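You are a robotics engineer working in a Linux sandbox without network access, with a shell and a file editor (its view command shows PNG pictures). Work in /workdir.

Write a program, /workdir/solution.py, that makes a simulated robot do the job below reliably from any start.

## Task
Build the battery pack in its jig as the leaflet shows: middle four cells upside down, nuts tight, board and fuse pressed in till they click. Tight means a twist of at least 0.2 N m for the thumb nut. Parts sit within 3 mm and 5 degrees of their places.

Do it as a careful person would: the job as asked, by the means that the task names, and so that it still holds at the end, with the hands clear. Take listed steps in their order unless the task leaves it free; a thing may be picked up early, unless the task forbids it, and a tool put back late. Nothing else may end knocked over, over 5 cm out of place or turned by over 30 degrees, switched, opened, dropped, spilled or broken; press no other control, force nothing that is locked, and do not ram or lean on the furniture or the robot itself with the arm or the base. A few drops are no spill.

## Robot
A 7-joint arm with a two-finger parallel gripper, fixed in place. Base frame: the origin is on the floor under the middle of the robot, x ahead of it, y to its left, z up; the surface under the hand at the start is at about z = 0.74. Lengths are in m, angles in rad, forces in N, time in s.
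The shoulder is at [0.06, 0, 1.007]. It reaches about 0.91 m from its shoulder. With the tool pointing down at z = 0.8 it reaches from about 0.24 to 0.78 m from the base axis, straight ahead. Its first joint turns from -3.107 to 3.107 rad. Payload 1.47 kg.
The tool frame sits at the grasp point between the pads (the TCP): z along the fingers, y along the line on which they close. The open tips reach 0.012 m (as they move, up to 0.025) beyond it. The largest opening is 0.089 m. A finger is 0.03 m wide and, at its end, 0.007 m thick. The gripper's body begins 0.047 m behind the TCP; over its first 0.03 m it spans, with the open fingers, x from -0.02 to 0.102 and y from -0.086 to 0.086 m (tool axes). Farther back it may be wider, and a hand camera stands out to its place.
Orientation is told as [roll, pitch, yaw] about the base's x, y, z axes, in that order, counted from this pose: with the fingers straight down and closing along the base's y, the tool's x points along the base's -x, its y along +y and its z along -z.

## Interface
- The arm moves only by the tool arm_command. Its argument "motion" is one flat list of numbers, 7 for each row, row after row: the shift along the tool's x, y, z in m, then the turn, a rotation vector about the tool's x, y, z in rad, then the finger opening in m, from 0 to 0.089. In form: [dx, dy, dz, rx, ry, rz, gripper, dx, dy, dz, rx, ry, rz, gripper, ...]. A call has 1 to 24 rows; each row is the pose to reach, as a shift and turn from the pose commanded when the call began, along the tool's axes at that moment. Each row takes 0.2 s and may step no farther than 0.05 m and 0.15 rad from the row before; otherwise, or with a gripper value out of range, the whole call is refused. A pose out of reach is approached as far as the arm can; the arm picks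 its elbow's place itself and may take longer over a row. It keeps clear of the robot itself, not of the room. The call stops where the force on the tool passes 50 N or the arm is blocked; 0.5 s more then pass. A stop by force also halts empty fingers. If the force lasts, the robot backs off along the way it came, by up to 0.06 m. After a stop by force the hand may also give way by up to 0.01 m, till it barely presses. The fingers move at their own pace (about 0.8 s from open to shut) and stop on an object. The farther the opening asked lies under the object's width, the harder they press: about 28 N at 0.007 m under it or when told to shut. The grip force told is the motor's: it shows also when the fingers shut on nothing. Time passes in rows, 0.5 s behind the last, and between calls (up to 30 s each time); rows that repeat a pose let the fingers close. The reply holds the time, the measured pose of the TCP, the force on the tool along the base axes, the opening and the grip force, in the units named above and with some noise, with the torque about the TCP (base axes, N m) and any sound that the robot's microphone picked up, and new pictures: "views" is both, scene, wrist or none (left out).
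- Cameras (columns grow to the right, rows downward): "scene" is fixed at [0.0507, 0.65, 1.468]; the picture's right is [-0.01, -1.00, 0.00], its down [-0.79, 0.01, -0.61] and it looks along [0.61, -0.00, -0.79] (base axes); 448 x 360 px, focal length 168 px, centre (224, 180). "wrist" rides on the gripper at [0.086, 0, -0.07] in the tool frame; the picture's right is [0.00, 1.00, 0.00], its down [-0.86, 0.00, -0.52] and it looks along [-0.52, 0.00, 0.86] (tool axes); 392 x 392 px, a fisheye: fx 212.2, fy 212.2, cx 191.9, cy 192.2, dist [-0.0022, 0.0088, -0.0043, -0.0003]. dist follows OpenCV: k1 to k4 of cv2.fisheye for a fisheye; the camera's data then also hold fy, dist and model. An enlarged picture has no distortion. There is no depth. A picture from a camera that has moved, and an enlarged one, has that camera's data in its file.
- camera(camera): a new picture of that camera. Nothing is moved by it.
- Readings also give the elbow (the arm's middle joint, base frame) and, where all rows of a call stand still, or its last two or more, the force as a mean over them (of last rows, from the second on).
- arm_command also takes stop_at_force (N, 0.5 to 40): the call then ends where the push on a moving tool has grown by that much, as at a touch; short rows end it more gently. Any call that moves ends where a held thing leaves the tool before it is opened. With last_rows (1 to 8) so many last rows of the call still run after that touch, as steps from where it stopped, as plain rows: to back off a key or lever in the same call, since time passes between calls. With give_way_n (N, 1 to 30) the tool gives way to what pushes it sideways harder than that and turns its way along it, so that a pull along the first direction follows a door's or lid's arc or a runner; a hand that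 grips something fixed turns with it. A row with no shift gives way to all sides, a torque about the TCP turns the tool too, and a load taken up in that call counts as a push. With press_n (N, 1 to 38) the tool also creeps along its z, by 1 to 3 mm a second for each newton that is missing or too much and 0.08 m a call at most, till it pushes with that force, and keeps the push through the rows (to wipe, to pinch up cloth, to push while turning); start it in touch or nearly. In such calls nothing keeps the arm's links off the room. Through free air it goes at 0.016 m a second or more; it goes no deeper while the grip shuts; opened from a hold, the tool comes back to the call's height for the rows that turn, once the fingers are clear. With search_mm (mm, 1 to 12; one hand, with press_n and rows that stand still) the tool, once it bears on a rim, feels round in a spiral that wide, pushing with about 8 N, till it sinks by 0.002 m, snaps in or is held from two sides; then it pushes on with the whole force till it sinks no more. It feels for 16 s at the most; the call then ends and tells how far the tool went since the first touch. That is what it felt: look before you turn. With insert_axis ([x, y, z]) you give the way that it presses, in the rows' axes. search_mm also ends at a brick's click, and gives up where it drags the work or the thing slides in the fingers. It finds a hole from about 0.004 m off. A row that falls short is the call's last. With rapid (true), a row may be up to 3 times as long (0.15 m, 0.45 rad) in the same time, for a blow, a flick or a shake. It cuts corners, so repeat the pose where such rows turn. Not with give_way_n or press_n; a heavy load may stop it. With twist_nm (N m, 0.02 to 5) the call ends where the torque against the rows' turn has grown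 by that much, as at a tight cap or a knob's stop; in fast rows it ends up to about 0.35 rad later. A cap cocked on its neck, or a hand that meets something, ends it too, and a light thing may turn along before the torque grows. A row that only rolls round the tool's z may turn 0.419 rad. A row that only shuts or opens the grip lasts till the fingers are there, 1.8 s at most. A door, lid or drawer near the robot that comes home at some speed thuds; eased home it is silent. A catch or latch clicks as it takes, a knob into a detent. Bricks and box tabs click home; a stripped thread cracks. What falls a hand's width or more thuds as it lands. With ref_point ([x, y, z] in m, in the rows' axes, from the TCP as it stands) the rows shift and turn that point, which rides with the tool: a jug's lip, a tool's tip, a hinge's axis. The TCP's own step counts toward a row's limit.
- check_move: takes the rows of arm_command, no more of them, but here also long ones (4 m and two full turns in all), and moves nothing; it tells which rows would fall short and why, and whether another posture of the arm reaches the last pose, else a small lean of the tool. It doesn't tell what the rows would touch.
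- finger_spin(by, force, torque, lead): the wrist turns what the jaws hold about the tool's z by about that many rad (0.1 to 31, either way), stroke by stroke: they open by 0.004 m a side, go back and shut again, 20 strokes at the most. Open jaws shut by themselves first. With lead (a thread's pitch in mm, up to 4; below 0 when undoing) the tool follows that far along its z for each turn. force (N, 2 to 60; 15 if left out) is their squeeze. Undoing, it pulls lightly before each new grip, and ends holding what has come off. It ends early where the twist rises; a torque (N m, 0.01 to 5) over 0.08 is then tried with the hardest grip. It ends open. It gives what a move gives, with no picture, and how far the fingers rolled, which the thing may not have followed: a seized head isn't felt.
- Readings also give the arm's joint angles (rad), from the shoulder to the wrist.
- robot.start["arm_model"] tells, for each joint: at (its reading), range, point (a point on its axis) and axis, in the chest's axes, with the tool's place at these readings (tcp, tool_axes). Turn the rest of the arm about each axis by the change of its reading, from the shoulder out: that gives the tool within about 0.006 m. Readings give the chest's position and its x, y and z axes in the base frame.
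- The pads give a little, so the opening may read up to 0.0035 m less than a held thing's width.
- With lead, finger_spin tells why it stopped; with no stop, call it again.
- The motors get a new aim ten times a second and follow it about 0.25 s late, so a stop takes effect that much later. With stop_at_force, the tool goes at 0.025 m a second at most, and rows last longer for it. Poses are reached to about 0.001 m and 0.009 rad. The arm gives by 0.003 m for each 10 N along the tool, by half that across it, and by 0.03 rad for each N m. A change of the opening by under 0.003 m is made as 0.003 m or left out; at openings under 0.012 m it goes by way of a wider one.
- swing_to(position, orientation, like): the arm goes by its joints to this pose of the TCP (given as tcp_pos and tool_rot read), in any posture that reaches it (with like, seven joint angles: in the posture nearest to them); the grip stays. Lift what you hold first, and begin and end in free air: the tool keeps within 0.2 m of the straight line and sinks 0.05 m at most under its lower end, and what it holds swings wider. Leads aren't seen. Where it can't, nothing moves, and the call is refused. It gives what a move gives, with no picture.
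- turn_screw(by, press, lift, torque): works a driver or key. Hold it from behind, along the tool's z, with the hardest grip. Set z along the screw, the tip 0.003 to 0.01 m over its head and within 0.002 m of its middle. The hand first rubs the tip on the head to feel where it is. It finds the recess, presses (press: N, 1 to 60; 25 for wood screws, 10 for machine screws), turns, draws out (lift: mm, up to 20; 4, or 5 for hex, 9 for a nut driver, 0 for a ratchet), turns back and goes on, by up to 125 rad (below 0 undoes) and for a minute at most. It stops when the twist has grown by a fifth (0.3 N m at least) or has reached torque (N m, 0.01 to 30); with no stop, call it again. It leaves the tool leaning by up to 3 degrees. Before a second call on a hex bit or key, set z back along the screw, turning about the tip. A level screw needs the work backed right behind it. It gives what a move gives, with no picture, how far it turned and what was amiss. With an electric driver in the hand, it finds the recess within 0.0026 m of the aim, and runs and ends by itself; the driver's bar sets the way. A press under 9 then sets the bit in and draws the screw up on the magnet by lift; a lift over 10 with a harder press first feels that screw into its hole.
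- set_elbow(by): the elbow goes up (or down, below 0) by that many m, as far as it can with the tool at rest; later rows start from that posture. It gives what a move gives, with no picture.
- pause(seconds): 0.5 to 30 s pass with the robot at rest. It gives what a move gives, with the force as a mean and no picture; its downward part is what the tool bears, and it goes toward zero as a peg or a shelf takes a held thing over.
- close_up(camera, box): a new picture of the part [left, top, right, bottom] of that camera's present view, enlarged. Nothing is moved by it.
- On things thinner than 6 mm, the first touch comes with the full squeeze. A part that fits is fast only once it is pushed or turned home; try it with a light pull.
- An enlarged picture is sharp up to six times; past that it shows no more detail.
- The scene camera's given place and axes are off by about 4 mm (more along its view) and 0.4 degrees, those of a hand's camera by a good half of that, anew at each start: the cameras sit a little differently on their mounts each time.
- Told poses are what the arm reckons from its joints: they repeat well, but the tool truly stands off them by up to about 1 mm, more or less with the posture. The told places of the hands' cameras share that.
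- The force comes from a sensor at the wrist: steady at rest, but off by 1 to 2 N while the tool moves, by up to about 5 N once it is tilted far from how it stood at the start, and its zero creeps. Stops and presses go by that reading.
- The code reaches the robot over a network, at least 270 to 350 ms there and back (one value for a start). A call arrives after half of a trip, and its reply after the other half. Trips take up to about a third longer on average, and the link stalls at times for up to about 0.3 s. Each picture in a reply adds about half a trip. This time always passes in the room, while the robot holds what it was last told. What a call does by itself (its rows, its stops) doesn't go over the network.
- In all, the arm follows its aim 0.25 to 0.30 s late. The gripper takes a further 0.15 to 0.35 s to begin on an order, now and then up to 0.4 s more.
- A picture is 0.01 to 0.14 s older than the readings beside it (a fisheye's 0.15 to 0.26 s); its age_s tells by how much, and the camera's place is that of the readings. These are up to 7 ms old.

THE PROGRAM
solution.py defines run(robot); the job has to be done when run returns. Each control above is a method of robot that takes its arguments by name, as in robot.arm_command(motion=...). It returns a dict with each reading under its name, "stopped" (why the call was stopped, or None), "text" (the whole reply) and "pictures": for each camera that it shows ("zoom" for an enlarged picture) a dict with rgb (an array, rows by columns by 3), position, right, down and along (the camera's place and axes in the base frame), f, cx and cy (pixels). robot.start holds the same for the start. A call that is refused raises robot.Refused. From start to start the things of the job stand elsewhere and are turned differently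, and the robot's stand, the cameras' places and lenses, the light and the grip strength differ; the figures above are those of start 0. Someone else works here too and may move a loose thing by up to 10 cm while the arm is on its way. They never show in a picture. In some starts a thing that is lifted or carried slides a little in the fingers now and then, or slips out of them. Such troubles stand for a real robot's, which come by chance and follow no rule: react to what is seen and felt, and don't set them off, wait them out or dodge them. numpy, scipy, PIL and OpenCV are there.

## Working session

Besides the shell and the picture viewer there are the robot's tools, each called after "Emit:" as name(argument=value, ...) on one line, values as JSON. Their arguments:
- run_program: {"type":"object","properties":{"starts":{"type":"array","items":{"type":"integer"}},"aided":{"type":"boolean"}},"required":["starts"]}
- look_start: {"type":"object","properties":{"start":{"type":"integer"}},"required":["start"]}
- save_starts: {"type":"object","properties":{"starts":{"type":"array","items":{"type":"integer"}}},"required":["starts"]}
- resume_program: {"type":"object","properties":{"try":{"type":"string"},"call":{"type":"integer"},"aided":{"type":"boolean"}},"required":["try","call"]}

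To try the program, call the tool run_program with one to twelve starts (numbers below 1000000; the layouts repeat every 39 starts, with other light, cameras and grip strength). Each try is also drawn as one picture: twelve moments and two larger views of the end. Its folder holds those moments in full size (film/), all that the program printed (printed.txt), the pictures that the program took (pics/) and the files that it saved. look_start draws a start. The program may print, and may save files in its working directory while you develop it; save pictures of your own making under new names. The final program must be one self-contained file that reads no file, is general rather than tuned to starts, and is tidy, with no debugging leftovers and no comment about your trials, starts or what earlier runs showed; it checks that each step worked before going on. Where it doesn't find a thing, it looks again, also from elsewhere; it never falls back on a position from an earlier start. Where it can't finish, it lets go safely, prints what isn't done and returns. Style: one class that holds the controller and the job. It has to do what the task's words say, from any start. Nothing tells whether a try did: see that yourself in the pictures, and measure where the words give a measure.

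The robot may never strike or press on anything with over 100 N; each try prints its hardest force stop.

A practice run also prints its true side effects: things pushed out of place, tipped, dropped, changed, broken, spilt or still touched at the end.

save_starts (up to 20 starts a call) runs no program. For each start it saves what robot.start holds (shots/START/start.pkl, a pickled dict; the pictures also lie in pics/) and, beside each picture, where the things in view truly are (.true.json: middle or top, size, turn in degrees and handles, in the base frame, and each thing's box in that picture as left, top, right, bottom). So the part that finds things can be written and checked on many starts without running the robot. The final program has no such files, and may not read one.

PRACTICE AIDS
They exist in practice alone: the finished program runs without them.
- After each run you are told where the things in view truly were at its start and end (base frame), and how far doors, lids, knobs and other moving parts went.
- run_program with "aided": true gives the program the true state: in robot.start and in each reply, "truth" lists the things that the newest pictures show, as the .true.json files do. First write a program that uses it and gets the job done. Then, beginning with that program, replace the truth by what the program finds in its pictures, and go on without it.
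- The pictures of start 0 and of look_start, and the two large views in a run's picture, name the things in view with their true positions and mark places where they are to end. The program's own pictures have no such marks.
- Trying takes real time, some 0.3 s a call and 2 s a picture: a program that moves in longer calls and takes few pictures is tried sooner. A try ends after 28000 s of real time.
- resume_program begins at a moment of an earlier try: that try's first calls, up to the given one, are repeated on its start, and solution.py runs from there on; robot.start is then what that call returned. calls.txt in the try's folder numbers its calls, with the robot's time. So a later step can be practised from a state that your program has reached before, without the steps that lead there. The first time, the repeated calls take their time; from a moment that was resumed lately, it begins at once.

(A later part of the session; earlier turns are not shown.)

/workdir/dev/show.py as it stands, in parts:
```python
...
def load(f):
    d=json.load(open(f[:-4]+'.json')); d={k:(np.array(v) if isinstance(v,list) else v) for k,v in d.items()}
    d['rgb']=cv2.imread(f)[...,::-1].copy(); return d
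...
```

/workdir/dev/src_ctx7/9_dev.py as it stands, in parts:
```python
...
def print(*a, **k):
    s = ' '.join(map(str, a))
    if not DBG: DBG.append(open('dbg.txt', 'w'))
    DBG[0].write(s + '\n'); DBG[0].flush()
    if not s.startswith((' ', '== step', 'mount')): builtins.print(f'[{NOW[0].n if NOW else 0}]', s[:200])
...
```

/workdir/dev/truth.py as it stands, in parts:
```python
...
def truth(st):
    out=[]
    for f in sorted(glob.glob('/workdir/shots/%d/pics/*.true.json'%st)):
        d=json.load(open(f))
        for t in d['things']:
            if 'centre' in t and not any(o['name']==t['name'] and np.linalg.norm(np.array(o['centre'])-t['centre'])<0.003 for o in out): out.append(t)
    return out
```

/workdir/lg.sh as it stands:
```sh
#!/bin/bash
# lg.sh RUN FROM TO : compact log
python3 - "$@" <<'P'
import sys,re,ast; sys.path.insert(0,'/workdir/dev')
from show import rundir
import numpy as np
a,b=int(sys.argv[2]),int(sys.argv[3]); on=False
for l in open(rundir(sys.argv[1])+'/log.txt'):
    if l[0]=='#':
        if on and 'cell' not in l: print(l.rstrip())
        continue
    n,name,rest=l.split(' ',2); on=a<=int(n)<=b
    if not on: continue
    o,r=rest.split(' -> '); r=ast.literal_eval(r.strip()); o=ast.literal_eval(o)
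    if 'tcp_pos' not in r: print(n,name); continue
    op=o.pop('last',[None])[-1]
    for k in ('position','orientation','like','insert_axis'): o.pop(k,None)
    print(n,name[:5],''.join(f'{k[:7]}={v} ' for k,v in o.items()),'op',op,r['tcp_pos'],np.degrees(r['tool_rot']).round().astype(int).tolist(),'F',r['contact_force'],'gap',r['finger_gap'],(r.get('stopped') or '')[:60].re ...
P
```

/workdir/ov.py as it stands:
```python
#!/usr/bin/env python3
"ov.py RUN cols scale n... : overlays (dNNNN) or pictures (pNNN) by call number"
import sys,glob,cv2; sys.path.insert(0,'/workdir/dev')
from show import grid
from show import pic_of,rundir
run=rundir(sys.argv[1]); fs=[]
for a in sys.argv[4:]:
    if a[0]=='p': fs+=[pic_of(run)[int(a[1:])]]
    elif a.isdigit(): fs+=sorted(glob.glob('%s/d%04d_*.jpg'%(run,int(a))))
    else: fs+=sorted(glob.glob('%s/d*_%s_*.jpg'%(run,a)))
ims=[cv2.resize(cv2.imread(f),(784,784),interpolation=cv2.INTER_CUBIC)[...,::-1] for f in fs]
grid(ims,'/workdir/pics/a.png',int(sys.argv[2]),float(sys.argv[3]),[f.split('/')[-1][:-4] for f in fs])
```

```bash
cd /workdir; cut -c1-140 runs/025_start2/dbg.txt
```

```text
   S down 719 rigid [-0.48 -0.2   7.81] F [0.1 0.3 0.2] False [0.381, 0.397, 0.857] [0.848, 0.867] 1
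   S down 721 rigid [ 0.   -0.21  7.16] F [-0.4 -0.1  1.1] False [0.38, 0.397, 0.857] [0.847, 0.867] 2
   S down 723 rigid [-0.01 -0.16  6.85] F [-0.1  0.1  2. ] False [0.38, 0.397, 0.856] [0.847, 0.866] 2
   S down 725 rigid [-0.02 -0.25  6.15] F [0.6 0.4 3.9] False [0.381, 0.397, 0.856] [0.846, 0.866] 2
   S down 727 rigid [ 0.01 -0.31  5.84] F [0.6 0.9 4.6] False [0.381, 0.397, 0.856] [0.846, 0.865] 3
   S down 729 rigid [ 0.07 -0.71  5.32] F [0.5 1.3 5.9] False [0.381, 0.398, 0.855] [0.845, 0.865] 3
   S down 731 rigid [ 0.09 -0.62  5.3 ] F [0.9 0.4 6.6] False [0.381, 0.398, 0.855] [0.845, 0.865] 3
   S down 733 rigid [ 0.13 -0.4   5.05] F [0.9 0.8 7.6] False [0.381, 0.398, 0.855] [0.845, 0.865] 3
   S up   735 rigid [ 0.09 -0.45  5.11] F [1.1 0.1 6.1] False [0.381, 0.398, 0.855] [0.845, 0.865] 3
   S up   737 rigid [-0.04 -0.54  5.22] F [ 1.2 -0.6  4.3] False [0.381, 0.398, 0.855] [0.845, 0.865] 3
   S up   739 rigid [-0.09 -0.46  5.45] F [ 0.9 -1.1  3.1] False [0.381, 0.397, 0.855] [0.845, 0.865] 3
   S up   741 rigid [-0.25  0.51  6.33] F [ 1.2 -1.1  2.4] False [0.38, 0.397, 0.856] [0.846, 0.866] 3
   S up   743 rigid [-0.3   0.63  6.45] F [ 0.9 -0.5  1.4] False [0.38, 0.397, 0.856] [0.846, 0.866] 2
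   S up   745 rigid [ 0.08 -0.5   7.48] F [0.1 0.6 0.1] False [0.381, 0.398, 0.857] [0.847, 0.867] 2
   S down 747 rigid [-0.2   0.48  7.22] F [0.4 0.1 0.7] False [0.38, 0.397, 0.857] [0.847, 0.867] 2
   S down 749 rigid [ 0.13 -0.78  6.73] F [0.1 1.1 1.6] False [0.381, 0.398, 0.856] [0.847, 0.866] 2
   S down 751 rigid [-0.25 -0.34  6.1 ] F [ 0.4 -0.7  3.5] False [0.381, 0.397, 0.856] [0.846, 0.866] 3
   S down 753 rigid [-0.22 -0.39  5.88] F [-0.1  0.9  4.3] False [0.381, 0.397, 0.856] [0.846, 0.865] 3
   S down 755 rigid [-0.15 -0.73  5.68] F [-0.1 -0.3  5.3] False [0.381, 0.397, 0.855] [0.846, 0.865] 3
   S down 757 rigid [-0.18 -0.64  5.34] F [-0.5  0.2  6.8] False [0.381, 0.397, 0.855] [0.845, 0.865] 3
   S down 759 rigid [-0.02 -0.55  5.3 ] F [-0.6  0.4  7.5] False [0.381, 0.397, 0.855] [0.845, 0.865] 3
   S down 761 rigid [-0.03 -0.57  5.07] F [-0.2  1.1  8.9] False [0.381, 0.397, 0.855] [0.845, 0.865] 3
   S down 763 rigid [-0.11 -0.63  4.97] F [-0.4  1.6 10.6] False [0.381, 0.398, 0.855] [0.845, 0.864] 3
   S down 765 rigid [ 0.24 -0.89  4.8 ] F [ 0.3  0.9 12.1] False [0.381, 0.398, 0.854] [0.845, 0.864] 3
   S up   767 rigid [ 0.18 -0.83  4.83] F [ 0.4  0.1 10.6] False [0.381, 0.398, 0.854] [0.845, 0.864] 3
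   S up   769 rigid [-0.07 -0.82  4.85] F [ 0.6 -1.8  6.7] False [0.381, 0.397, 0.854] [0.845, 0.864] 3
   S up   771 rigid [-0.07 -0.7   4.94] F [ 0.5 -2.3  5.3] False [0.381, 0.397, 0.854] [0.845, 0.864] 3
   S up   773 rigid [-0.04  0.    5.33] F [ 0.5 -2.   4.3] False [0.38, 0.397, 0.855] [0.845, 0.865] 3
   S up   775 rigid [-0.05  0.56  5.57] F [-0.6 -1.6  2.7] False [0.38, 0.397, 0.855] [0.845, 0.865] 3
   S up   777 rigid [-0.02  0.83  6.13] F [-1.3 -0.2  1.9] False [0.38, 0.397, 0.856] [0.846, 0.866] 2
   S up   779 rigid [-0.01  1.05  6.45] F [-2.  -0.2  1.7] False [0.38, 0.397, 0.856] [0.846, 0.866] 2
   S up   781 rigid [-0.7  -0.19  7.49] F [0.2 0.5 0.5] False [0.381, 0.396, 0.857] [0.848, 0.867] 1
   S down 783 rigid [ 0.8  -0.    7.12] F [0.5 0.4 0.3] False [0.38, 0.397, 0.857] [0.847, 0.867] 1
   S down 785 rigid [ 0.98 -0.25  6.76] F [0.4 0.2 1.7] False [0.38, 0.398, 0.857] [0.847, 0.866] 1
   S down 787 rigid [ 0.91 -0.3   5.91] F [1.8 1.1 3.8] False [0.38, 0.398, 0.856] [0.846, 0.865] 1
   S down 789 rigid [ 0.88 -0.43  5.62] F [1.8 1.3 4.8] False [0.38, 0.398, 0.855] [0.846, 0.865] 1
   S down 791 rigid [ 0.69 -0.67  5.23] F [3.2 0.9 6.2] False [0.38, 0.398, 0.855] [0.846, 0.865] 1
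   S down 793 rigid [ 0.58 -0.66  5.22] F [3.5 0.9 6.5] False [0.381, 0.398, 0.855] [0.845, 0.865] 1
   S down 795 rigid [ 0.5  -0.49  5.06] F [ 3.9 -0.   7.7] False [0.381, 0.397, 0.855] [0.845, 0.865] 1
   S down 797 rigid [ 0.34 -0.53  4.91] F [3.7 0.1 9.2] False [0.381, 0.397, 0.855] [0.845, 0.864] 1
   S down 799 rigid [ 0.24 -0.61  4.56] F [ 4.   0.9 10.9] False [0.381, 0.397, 0.855] [0.845, 0.864] 1
   S down 801 rigid [ 0.19 -0.74  4.72] F [ 3.9  1.1 11.4] False [0.381, 0.397, 0.854] [0.845, 0.864] 1
   S down 803 rigid [ 0.25 -0.47  4.4 ] F [ 3.7 -0.5 12.4] False [0.381, 0.397, 0.854] [0.845, 0.864] 1
   S down 805 rigid [ 0.23 -0.51  4.39] F [ 3.2 -0.  14. ] False [0.381, 0.397, 0.854] [0.845, 0.864] 1
   S down 807 rigid [ 0.02 -0.55  3.28] F [ 2.9  0.1 13.9] False [0.381, 0.397, 0.853] [0.844, 0.863] 2
   S down 809 rigid [-0.29 -0.58  2.91] F [ 2.8  0.9 15.4] False [0.381, 0.397, 0.853] [0.843, 0.863] 2
   S up   811 rigid [-0.44 -0.61  2.85] F [ 2.3  0.2 14.3] False [0.381, 0.397, 0.853] [0.843, 0.863] 3
   S up   813 rigid [-0.56 -0.27  3.09] F [ 2.6 -1.5 10.9] False [0.381, 0.397, 0.853] [0.843, 0.863] 2
   S up   815 rigid [-0.54 -0.54  3.05] F [ 0.9 -1.1  9.2] False [0.381, 0.397, 0.853] [0.843, 0.863] 2
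   S up   817 rigid [-0.54 -0.52  3.04] F [ 1.1 -1.7  7.2] False [0.381, 0.397, 0.853] [0.843, 0.863] 2
   S up   819 rigid [-0.24 -0.52  3.25] F [ 0.9 -2.4  5.3] False [0.381, 0.397, 0.853] [0.843, 0.863] 2
   S up   821 rigid [-0.24 -0.39  3.25] F [ 0.9 -3.3  3.7] False [0.381, 0.397, 0.853] [0.843, 0.863] 2
   S up   823 rigid [-0.51 -0.11  3.34] F [-0.1 -3.8  1.8] False [0.381, 0.397, 0.853] [0.844, 0.863] 2
   S up   825 rigid [-0.71  0.32  3.65] F [-0.3 -3.8  1. ] False [0.38, 0.396, 0.854] [0.844, 0.864] 2
   S up   827 rigid [-0.54  1.81  5.75] F [-2.1 -0.6  2.2] False [0.379, 0.396, 0.856] [0.846, 0.866] 2
   S up   829 rigid [-0.55  1.68  6.12] F [-2.3  1.2  1.4] False [0.379, 0.396, 0.856] [0.846, 0.866] 2
   S down 831 rigid [-0.28 -0.14  5.84] F [-2.6  1.6  3.1] False [0.38, 0.397, 0.856] [0.846, 0.866] 2
   S down 833 rigid [-0.14 -0.5   5.43] F [-3.3  2.   4. ] False [0.381, 0.397, 0.856] [0.846, 0.865] 2
   S down 835 rigid [-0.12 -0.49  5.4 ] F [-2.8  0.8  4.5] False [0.381, 0.397, 0.856] [0.846, 0.865] 2
   S down 837 rigid [ 0.05 -0.58  5.01] F [-2.8  1.   5.5] False [0.381, 0.397, 0.855] [0.846, 0.865] 2
   S down 839 rigid [ 0.12 -0.75  4.7 ] F [-3.   2.   7.4] False [0.381, 0.397, 0.855] [0.845, 0.865] 2
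   S down 841 rigid [ 0.13 -0.7   4.74] F [-2.1  0.5  7.5] False [0.381, 0.397, 0.855] [0.845, 0.865] 2
   S down 843 rigid [ 0.03 -0.55  4.6 ] F [-2.2  0.8  8.7] False [0.381, 0.397, 0.855] [0.845, 0.864] 2
   S down 845 rigid [ 0.09 -0.62  4.37] F [-2.1  1.4 10.6] False [0.381, 0.398, 0.855] [0.845, 0.864] 2
   S down 847 rigid [ 0.22 -0.7   4.28] F [-1.6  0.5 12. ] False [0.381, 0.398, 0.854] [0.845, 0.864] 2
   S down 849 rigid [ 0.28 -0.81  4.08] F [-1.5  0.9 13.7] False [0.381, 0.398, 0.854] [0.845, 0.864] 2
   S down 851 rigid [ 0.47 -0.4   3.87] F [-1.7  2.  15.2] False [0.381, 0.398, 0.854] [0.844, 0.864] 2
   S down 853 rigid [ 0.49 -0.53  3.83] F [-1.9  2.4 15.7] False [0.381, 0.398, 0.854] [0.844, 0.864] 2
   S down 855 rigid [ 0.25 -0.61  3.68] F [-1.   3.2 17.6] False [0.381, 0.398, 0.854] [0.844, 0.864] 2
   S down 857 rigid [0.46 0.08 2.22] F [-1.2  3.5 17.9] False [0.38, 0.397, 0.853] [0.843, 0.864] 5
   S up   859 rigid [ 0.43 -0.01  2.21] F [-1.   3.  16.5] False [0.38, 0.397, 0.853] [0.843, 0.864] 5
   S up   861 rigid [0.45 0.1  2.09] F [-0.9  1.3 12.9] False [0.38, 0.397, 0.853] [0.843, 0.864] 5
   S up   863 rigid [0.46 0.07 2.09] F [-1.4  2.3 11.6] False [0.38, 0.398, 0.853] [0.843, 0.864] 4
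   S up   865 rigid [0.18 0.08 2.2 ] F [-0.1  2.2 10. ] False [0.38, 0.398, 0.853] [0.843, 0.864] 4
   S up   867 rigid [0.2  0.14 2.22] F [-0.1  1.3  8.2] False [0.38, 0.398, 0.853] [0.843, 0.864] 4
   S up   869 rigid [0.35 0.02 2.12] F [-0.2  0.1  6.7] False [0.38, 0.398, 0.853] [0.843, 0.864] 4
   S up   871 rigid [0.36 0.01 2.13] F [-0.1 -0.4  4.9] False [0.38, 0.398, 0.853] [0.843, 0.864] 4
   S up   873 rigid [0.38 0.17 2.23] F [ 0.  -2.1  1.2] False [0.38, 0.398, 0.853] [0.843, 0.864] 4
   S up   875 rigid [0.26 0.51 2.72] F [ 1.  -2.3 -0. ] False [0.38, 0.397, 0.854] [0.844, 0.864] 4
   S down 877 rigid [0.2  0.35 2.87] F [1.8 0.3 1.5] False [0.38, 0.397, 0.854] [0.844, 0.864] 4
   S down 879 rigid [0.13 0.22 2.81] F [2.5 1.9 3. ] False [0.38, 0.397, 0.854] [0.844, 0.864] 4
   S down 881 rigid [0.24 0.26 2.72] F [2.5 2.6 4.9] False [0.38, 0.397, 0.854] [0.844, 0.864] 4
   S down 883 rigid [0.23 0.14 2.72] F [2.6 3.8 6.8] False [0.38, 0.397, 0.854] [0.844, 0.864] 4
   S down 885 rigid [ 0.1  -0.01  2.77] F [2.3 4.6 8.6] False [0.38, 0.397, 0.854] [0.844, 0.864] 4
   S down 887 rigid [-0.3  -0.34  2.35] F [2.2 4.6 9.8] False [0.381, 0.397, 0.854] [0.844, 0.864] 4
   S down 889 rigid [-0.36 -0.65  1.99] F [ 1.4  5.4 11.5] False [0.381, 0.397, 0.854] [0.843, 0.864] 4
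   S down 891 rigid [-0.51 -0.59  2.22] F [ 1.7  4.7 12.9] False [0.381, 0.397, 0.854] [0.843, 0.864] 4
   S down 893 rigid [-0.5  -0.76  2.14] F [ 0.7  5.2 14.5] False [0.381, 0.398, 0.854] [0.843, 0.864] 4
   S down 895 rigid [-0.61 -0.88  2.05] F [ 0.5  5.9 16.4] False [0.382, 0.398, 0.853] [0.843, 0.864] 5
   S down 897 rigid [-1.32 -1.07  1.29] F [-0.6  4.5 15.8] False [0.382, 0.397, 0.853] [0.843, 0.864] 7
   S down 899 rigid [-1.43 -1.15  0.79] F [-2.3  5.6 17.2] False [0.382, 0.397, 0.853] [0.843, 0.864] 8
   S down 901 rigid [-1.54 -1.04  0.49] F [-3.1  3.5 16.7] False [0.382, 0.397, 0.853] [0.843, 0.864] 8
   S down 903 rigid [-1.36 -1.24 -0.41] F [-3.9  3.1 17.2] False [0.382, 0.397, 0.853] [0.843, 0.864] 9
   S up   905 rigid [-1.35 -1.02 -0.32] F [-5.1  1.5 14.6] False [0.382, 0.397, 0.853] [0.843, 0.864] 8
   S up   907 rigid [-1.13 -1.19 -0.21] F [-5.6  0.  12.1] False [0.382, 0.397, 0.853] [0.843, 0.864] 8
   S up   909 rigid [-0.99 -1.07 -0.24] F [-5.6 -1.  10.5] False [0.381, 0.397, 0.853] [0.843, 0.864] 8
   S up   911 rigid [-0.64 -1.06 -0.4 ] F [-5.6 -2.   8.3] False [0.381, 0.397, 0.853] [0.843, 0.864] 8
   S up   913 rigid [-0.43 -0.83 -0.32] F [-5.4 -2.7  6.2] False [0.381, 0.398, 0.853] [0.843, 0.864] 8
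   S up   915 rigid [-0.81 -0.68 -0.3 ] F [-5.4 -3.4  4.4] False [0.381, 0.397, 0.853] [0.843, 0.864] 8
   S up   917 rigid [ 0.2  -0.68 -0.08] F [-6.2 -2.7  3.4] False [0.38, 0.398, 0.854] [0.843, 0.864] 5
   S up   919 rigid [0.19 0.29 0.4 ] F [-5.1 -2.2  2. ] False [0.38, 0.397, 0.854] [0.844, 0.864] 5
   S up   921 rigid [0.54 1.14 1.79] F [-5.   0.7  3.5] False [0.379, 0.397, 0.856] [0.845, 0.866] 4
   S up   923 rigid [0.57 1.09 1.84] F [-5.5  1.3  1.8] False [0.379, 0.397, 0.856] [0.846, 0.866] 4
  [928] sits fuse share 0.00 change [-0.  0.  0.] [0. 0. 0.] at [0.3812 0.3973 0.85  ] | vs flat fuse [-5.8  9.3  3. ] tilt 90
left False False
```

```bash
cd /workdir && python3 - <<'EOF'
import pickle
f=open('/workdir/runs/025_start2/truth.pkl','rb')
while True:
    try: n,t=pickle.load(f)
    except EOFError: break
    t=t['things'] if isinstance(t,dict) else t
    if n in (719,725,733,745,765,805,809,823,827,855,873,895,903,915):
        print(n,[(x['name'][:8],x['centre'],x.get('foot_top_z'),x.get('tilt')) for x in t if any(k in x['name'] for k in('board','lid','short'))])
EOF
./ov.py 25.2 4 0.6 719 725 733 805 809 823 827 873
```

```text
719 [('short co', [0.397, 0.382, 0.834], [0.824, 0.844], 0), ('clamp li', [0.36, 0.418, 0.829], [0.826, 0.831], 0), ('fused ci', [0.369, 0.409, 0.841], [0.831, 0.85], 0), ('lid rest', [0.552, 0.156, 0.749], [0.74, 0.758], 0)]
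725 [('short co', [0.397, 0.382, 0.834], [0.824, 0.844], 0), ('clamp li', [0.36, 0.418, 0.829], [0.826, 0.831], 0), ('fused ci', [0.369, 0.409, 0.841], [0.831, 0.85], 0), ('lid rest', [0.552, 0.156, 0.749], [0.74, 0.758], 0)]
733 [('short co', [0.397, 0.382, 0.834], [0.824, 0.844], 0), ('clamp li', [0.36, 0.418, 0.829], [0.826, 0.831], 0), ('fused ci', [0.369, 0.409, 0.841], [0.831, 0.85], 0), ('lid rest', [0.552, 0.156, 0.749], [0.74, 0.758], 0)]
745 [('short co', [0.397, 0.382, 0.834], [0.824, 0.844], 0), ('clamp li', [0.36, 0.418, 0.829], [0.826, 0.831], 0), ('fused ci', [0.369, 0.409, 0.841], [0.831, 0.85], 0), ('lid rest', [0.552, 0.156, 0.749], [0.74, 0.758], 0)]
765 [('short co', [0.397, 0.382, 0.834], [0.824, 0.844], 0), ('clamp li', [0.36, 0.418, 0.829], [0.826, 0.831], 0), ('fused ci', [0.369, 0.409, 0.841], [0.831, 0.85], 0), ('lid rest', [0.552, 0.156, 0.749], [0.74, 0.758], 0)]
805 [('short co', [0.398, 0.381, 0.834], [0.824, 0.844], 0), ('clamp li', [0.36, 0.417, 0.829], [0.826, 0.831], 0), ('fused ci', [0.369, 0.408, 0.841], [0.831, 0.85], 0), ('lid rest', [0.552, 0.156, 0.749], [0.74, 0.758], 0)]
809 [('short co', [0.398, 0.381, 0.834], [0.824, 0.844], 0), ('clamp li', [0.36, 0.417, 0.829], [0.826, 0.831], 0), ('fused ci', [0.369, 0.408, 0.841], [0.831, 0.85], 0), ('lid rest', [0.552, 0.156, 0.749], [0.74, 0.758], 0)]
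823 [('short co', [0.397, 0.381, 0.834], [0.824, 0.844], 0), ('clamp li', [0.36, 0.417, 0.829], [0.826, 0.831], 0), ('fused ci', [0.369, 0.408, 0.841], [0.831, 0.85], 0), ('lid rest', [0.552, 0.156, 0.749], [0.74, 0.758], 0)]
827 [('short co', [0.397, 0.381, 0.834], [0.824, 0.844], 0), ('clamp li', [0.36, 0.417, 0.829], [0.826, 0.831], 0), ('fused ci', [0.369, 0.408, 0.841], [0.831, 0.85], 0), ('lid rest', [0.552, 0.156, 0.749], [0.74, 0.758], 0)]
855 [('short co', [0.397, 0.382, 0.834], [0.824, 0.844], 0), ('clamp li', [0.36, 0.418, 0.829], [0.826, 0.831], 0), ('fused ci', [0.369, 0.409, 0.841], [0.831, 0.85], 0), ('lid rest', [0.552, 0.156, 0.749], [0.74, 0.758], 0)]
873 [('short co', [0.397, 0.382, 0.834], [0.824, 0.844], 0), ('clamp li', [0.36, 0.418, 0.829], [0.826, 0.831], 0), ('fused ci', [0.369, 0.409, 0.841], [0.831, 0.85], 0), ('lid rest', [0.552, 0.156, 0.749], [0.74, 0.758], 0)]
895 [('short co', [0.398, 0.382, 0.834], [0.824, 0.844], 0), ('clamp li', [0.361, 0.418, 0.829], [0.826, 0.831], 0), ('fused ci', [0.369, 0.409, 0.841], [0.831, 0.85], 0), ('lid rest', [0.552, 0.156, 0.749], [0.74, 0.758], 0)]
903 [('short co', [0.398, 0.382, 0.834], [0.824, 0.844], 0), ('clamp li', [0.361, 0.418, 0.829], [0.826, 0.831], 0), ('fused ci', [0.369, 0.409, 0.841], [0.831, 0.85], 0), ('lid rest', [0.552, 0.156, 0.749], [0.74, 0.758], 0)]
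915 [('short co', [0.397, 0.382, 0.834], [0.824, 0.844], 0), ('clamp li', [0.36, 0.418, 0.829], [0.826, 0.831], 0), ('fused ci', [0.369, 0.409, 0.841], [0.831, 0.85], 0), ('lid rest', [0.552, 0.156, 0.749], [0.74, 0.758], 0)]
```

View /workdir/pics/a.png

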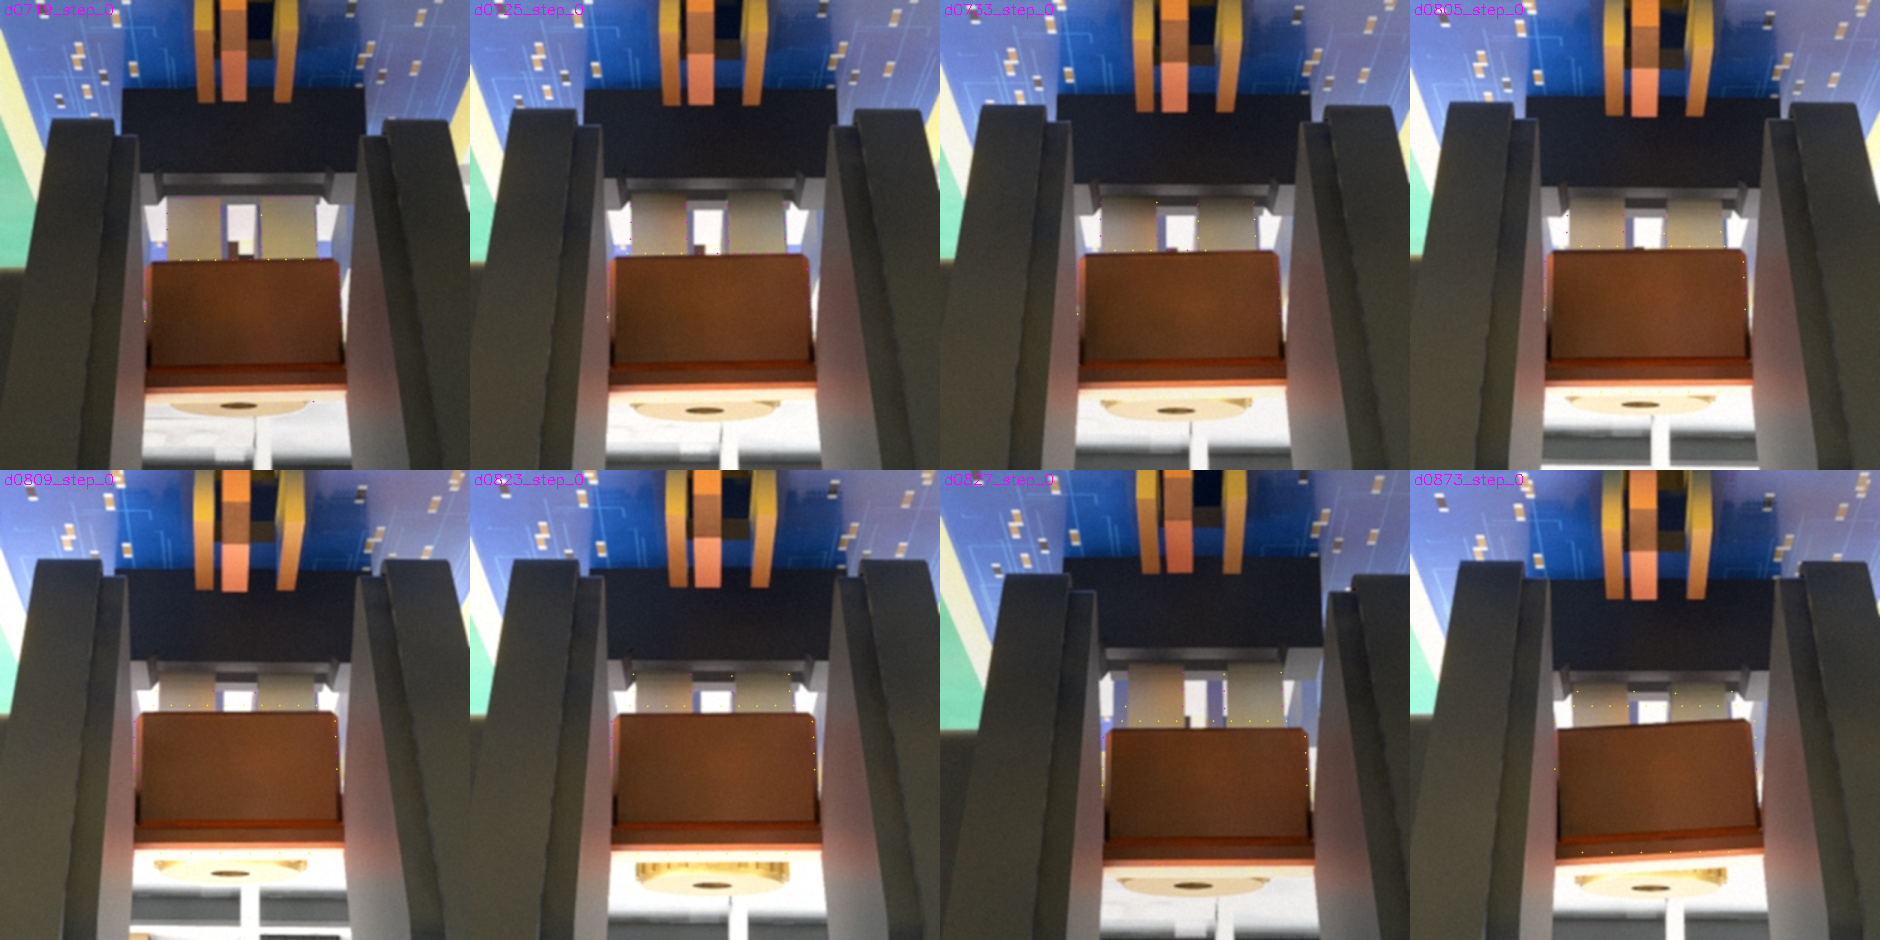

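```bash
cd /workdir && for s in 2 3 6 8; do echo == $s; awk '/== step 20/,/== step 21/' runs/018_start$s/dbg.txt | cut -c1-130 | head -14; done; n=$(grep -o "step 21 fuse call [0-9]*" runs/018_start2/dbg.txt | awk '{print $5}'); ./lg.sh 18.2 $((n-42)) $n | cut -c1-130; grep -o "'gripper_force': [0-9.]*" runs/025_start2/log.txt | sort | uniq -c | sort -rn | head -5; grep -o "'gripper_force': [0-9.]*" runs/018_start7/log.txt | sort | uniq -c | sort -rn | head -5
```

```text
== 2
== step 20 circuit board call 628 t 1438.1 cpu 64
   insert circuit board drop 0.0 probe 0 0 short 0.005
   insert circuit board drop 0.0 probe 1.4 0 short 0.0046
   insert circuit board drop 0.0 probe -1.4 0 short 0.0005
   push 12 [0.3617 0.4182 0.8691] [-1.2 -0.4  9.6] False
   push 23 [0.3615 0.4184 0.8689] [-2.  -1.8 20.4] False
  [679] arm_command [0.361, 0.418, 0.8675] F [-2.4, -2.7, 30.4] gap 0.0261 {'heard': 'snap'}
   push 34 [0.361  0.418  0.8675] [-2.4 -2.7 30.4] True
   push 45 [0.3609 0.4176 0.8662] [-0.7 -1.9 42.2] True
  [698] sits circuit board share 1.00 change [-2.  -0.2  0.2] [ 0.   0.  -0.3] at [0.3699 0.4087 0.8418] | vs clamp lid [ 9.9 -8.3
  [699] sits circuit board share 1.00 change [0. 0. 0.] [0. 0. 0.] at [0.3699 0.4087 0.8418] | vs clamp lid [ 9.9 -8.3 12.8] tilt 
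== step 21 fuse call 699 t 1533.2 cpu 66
== 3
== step 20 circuit board call 487 t 1251.3 cpu 51
   insert circuit board drop 0.0 probe 0 0 short 0.0002
   push 12 [0.4681 0.3811 0.8655] [ 0.1 -0.7 10.8] False
   push 23 [0.4683 0.3812 0.865 ] [-2.6 -2.2 21.3] False
  [516] arm_command [0.4681, 0.381, 0.8642] F [-3.9, -3.7, 23.9] gap 0.0259 {'heard': 'snap'}
   push 34 [0.468  0.3809 0.8639] [-2.  -1.3 32.5] True
   push 45 [0.468  0.3808 0.8631] [-1.7 -2.3 43. ] True
  [539] sits circuit board share 1.00 change [ 0.  -0.3  0. ] [-0.  -0.   0.2] at [0.4754 0.3721 0.8414] | vs clamp lid [ 8.4 -8.9
  [540] sits circuit board share 1.00 change [-0.  0.  0.] [-0.  0.  0.] at [0.4754 0.3721 0.8415] | vs clamp lid [ 8.4 -8.9 12.5]
== step 21 fuse call 540 t 1322.3 cpu 53
== 6
== step 20 circuit board call 525 t 1338.6 cpu 58
   insert circuit board drop 0.0 probe 0 0 short 0.0001
   push 12 [0.4315 0.3465 0.8677] [-1.5 -1.7  9.9] False
   push 23 [0.4315 0.3467 0.8673] [-2.6 -2.9 21.1] False
  [555] arm_command [0.4312, 0.3464, 0.8642] F [-3.0, -4.9, 31.5] gap 0.026 {'heard': 'snap'}
   push 34 [0.4312 0.3463 0.8642] [-1.1 -3.  31.5] True
   push 45 [0.4312 0.3462 0.8641] [-1.8 -2.5 42.7] True
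  [573] sits circuit board share 1.00 change [ 0.  -0.4  0.1] [ 0.   0.  -0.2] at [0.4401 0.3371 0.842 ] | vs clamp lid [ 9.1 -8.9
  [574] sits circuit board share 1.00 change [0. 0. 0.] [ 0.  0. -0.] at [0.4401 0.3371 0.842 ] | vs clamp lid [ 9.1 -8.9 13. ] ti
== step 21 fuse call 574 t 1401.2 cpu 59
== 8
== step 20 circuit board call 502 t 1366.6 cpu 50
   insert circuit board drop 0.0 probe 0 0 short 0.0005
   push 12 [0.3965 0.3815 0.8656] [-1.1 -2.3 10.1] False
   push 23 [0.3967 0.3814 0.8652] [-1.5 -2.4 21.3] False
  [539] arm_command [0.3965, 0.381, 0.8642] F [-1.8, -2.9, 32.4] gap 0.0261 {'heard': 'snap'}
   push 34 [0.3965 0.381  0.8642] [-1.8 -2.9 32.4] True
   push 45 [0.3963 0.3809 0.8625] [-1.4 -1.1 42.8] True
  [559] sits circuit board share 1.00 change [-0.7 -0.   0.1] [-0.  -0.  -0.3] at [0.4028 0.3734 0.8408] | vs clamp lid [ 7.8 -8.6
  [560] sits circuit board share 1.00 change [ 0.1 -0.1  0. ] [ 0.  0. -0.] at [0.4028 0.3732 0.8409] | vs clamp lid [ 7.8 -8.8 11
== step 21 fuse call 560 t 1450.9 cpu 52
657 arm_c rows=1  op 0.0182 [0.3643, 0.4167, 0.8759] [-1, 20, 135] F [0.3, 0.6, 3.7] gap 0.0261  
658 arm_c rows=1  op 0.0182 [0.3644, 0.4168, 0.8758] [-1, 20, 135] F [0.1, 0.4, 5.2] gap 0.0261  
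659 arm_c rows=1  op 0.0182 [0.3644, 0.4167, 0.8759] [-1, 20, 135] F [0.8, 0.8, 2.7] gap 0.0261  
660 arm_c rows=1  op 0.0182 [0.3645, 0.4168, 0.876] [-1, 20, 135] F [0.6, 0.4, 1.5] gap 0.0261  
661 arm_c rows=1  op 0.0182 [0.3644, 0.4168, 0.876] [-1, 20, 135] F [0.6, 0.3, 1.8] gap 0.0261  
662 arm_c rows=1  op 0.0182 [0.3644, 0.4167, 0.8761] [-1, 20, 135] F [0.6, 0.4, -0.1] gap 0.0261  
663 arm_c rows=2  op 0.0182 [0.362, 0.4178, 0.8811] [-1, 20, 135] F [0.7, 0.3, -1.4] gap 0.0261  
664 arm_c stop_at=5 rows=7  op 0.0182 [0.3621, 0.4182, 0.872] [-1, 20, 135] F [0.4, 0.3, -0.9] gap 0.0261  
665 arm_c rows=1  op 0.0182 [0.3616, 0.4181, 0.8693] [0, 20, 135] F [-1.4, 0.6, -1.1] gap 0.0261  
666 arm_c rows=1  op 0.0182 [0.3618, 0.4182, 0.8692] [0, 20, 135] F [-3.1, -0.5, 4.1] gap 0.0261  
667 arm_c rows=1  op 0.0182 [0.3618, 0.4183, 0.8692] [0, 20, 135] F [-2.8, -0.4, 6.9] gap 0.0261  
668 arm_c rows=1  op 0.0182 [0.3618, 0.4183, 0.8692] [0, 20, 135] F [-3.0, -0.5, 7.3] gap 0.0261  
669 arm_c rows=1  op 0.0182 [0.3617, 0.4182, 0.8691] [0, 20, 135] F [-2.1, 0.5, 8.0] gap 0.0261  
670 arm_c rows=1  op 0.0182 [0.3617, 0.4182, 0.8691] [0, 20, 135] F [-1.2, -0.4, 9.6] gap 0.0261  
671 arm_c rows=1  op 0.0182 [0.3617, 0.4184, 0.8691] [0, 20, 135] F [-3.5, -1.6, 15.0] gap 0.0261  
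672 arm_c rows=1  op 0.0182 [0.3616, 0.4184, 0.869] [-1, 20, 135] F [-2.2, -2.2, 17.7] gap 0.0261  
673 arm_c rows=1  op 0.0182 [0.3616, 0.4184, 0.869] [-1, 20, 135] F [-2.6, -0.8, 18.7] gap 0.0261  
674 arm_c rows=1  op 0.0182 [0.3616, 0.4183, 0.8689] [-1, 20, 135] F [-1.5, -0.8, 18.5] gap 0.0261  
675 arm_c rows=1  op 0.0182 [0.3615, 0.4184, 0.8689] [-1, 20, 135] F [-2.0, -1.8, 20.4] gap 0.0261  
676 arm_c rows=1  op 0.0182 [0.3615, 0.4184, 0.8685] [-1, 20, 135] F [-3.4, -1.7, 24.8] gap 0.0261  
677 arm_c rows=1  op 0.0182 [0.3614, 0.4183, 0.8682] [-1, 20, 134] F [-3.5, -1.7, 27.5] gap 0.0261  
678 arm_c rows=1  op 0.0182 [0.3613, 0.4183, 0.868] [-1, 20, 134] F [-3.0, -2.7, 29.3] gap 0.0261  
679 arm_c rows=1  op 0.0182 [0.361, 0.418, 0.8675] [-2, 20, 134] F [-2.4, -2.7, 30.4] gap 0.0261  snap
680 arm_c rows=1  op 0.0182 [0.361, 0.418, 0.8674] [-2, 20, 134] F [-3.1, -1.6, 33.9] gap 0.0261  
681 arm_c rows=1  op 0.0182 [0.361, 0.4179, 0.8666] [-2, 20, 134] F [-3.5, -3.2, 37.2] gap 0.0261  
682 arm_c rows=1  op 0.0182 [0.361, 0.4178, 0.8664] [-2, 20, 134] F [-3.0, -2.4, 38.3] gap 0.0261  
683 arm_c rows=1  op 0.0182 [0.361, 0.4177, 0.8663] [-2, 20, 134] F [-2.5, -2.1, 41.0] gap 0.0261  
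684 arm_c rows=1  op 0.0182 [0.361, 0.4177, 0.8662] [-2, 19, 134] F [-2.3, -2.1, 41.1] gap 0.0261  
685 arm_c rows=1  op 0.0182 [0.3609, 0.4176, 0.8662] [-2, 19, 134] F [-0.7, -1.9, 42.2] gap 0.0261  
686 arm_c rows=1  op 0.0182 [0.3607, 0.4175, 0.8662] [-2, 19, 134] F [5.6, 3.9, 27.5] gap 0.0261  
687 arm_c rows=1  op 0.0182 [0.3606, 0.4174, 0.8662] [-2, 19, 134] F [6.6, 6.4, 14.5] gap 0.0261  
688 arm_c rows=1  op 0.0182 [0.36, 0.417, 0.8661] [-2, 20, 134] F [6.5, 4.8, 9.2] gap 0.0261  
689 arm_c rows=1  op 0.0182 [0.36, 0.417, 0.8661] [-2, 20, 134] F [6.3, 3.9, 5.1] gap 0.0261  
690 arm_c rows=1  op 0.0182 [0.36, 0.4171, 0.8662] [-2, 20, 134] F [4.5, 3.7, 2.3] gap 0.0261  
691 arm_c rows=1  op 0.0182 [0.3599, 0.417, 0.8662] [-2, 20, 134] F [5.1, 4.8, 0.4] gap 0.0261  
692 arm_c rows=1  op 0.0182 [0.36, 0.4171, 0.8662] [-1, 20, 135] F [3.8, 2.6, 1.5] gap 0.0261  
693 arm_c rows=1  op 0.0182 [0.36, 0.4172, 0.8662] [-1, 20, 134] F [2.9, 1.5, 0.7] gap 0.0261  
694 arm_c rows=1  op 0.0322 [0.359, 0.4164, 0.8658] [0, 20, 135] F [2.4, 0.4, 2.3] gap 0.032  
695 arm_c rows=2  op 0.0322 [0.3569, 0.4163, 0.8839] [0, 20, 135] F [0.7, 0.4, -0.9] gap 0.032  
696 arm_c rows=1  op 0.0322 [0.3602, 0.417, 0.8858] [-1, 20, 135] F [0.3, 0.3, -0.6] gap 0.032  
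697 arm_c rows=2  op 0.05 [0.3604, 0.4168, 0.9262] [-1, 20, 134] F [0.6, 0.3, -0.9] gap 0.0502  
698 close_up
699 close_up
     17 'gripper_force': 20.7
     15 'gripper_force': 20.5
     14 'gripper_force': 20.6
     10 'gripper_force': 20.8
      8 'gripper_force': 21.0
    108 'gripper_force': 0.1
    107 'gripper_force': 0.0
     26 'gripper_force': 27.6
     23 'gripper_force': 27.8
     22 'gripper_force': 27.4
```

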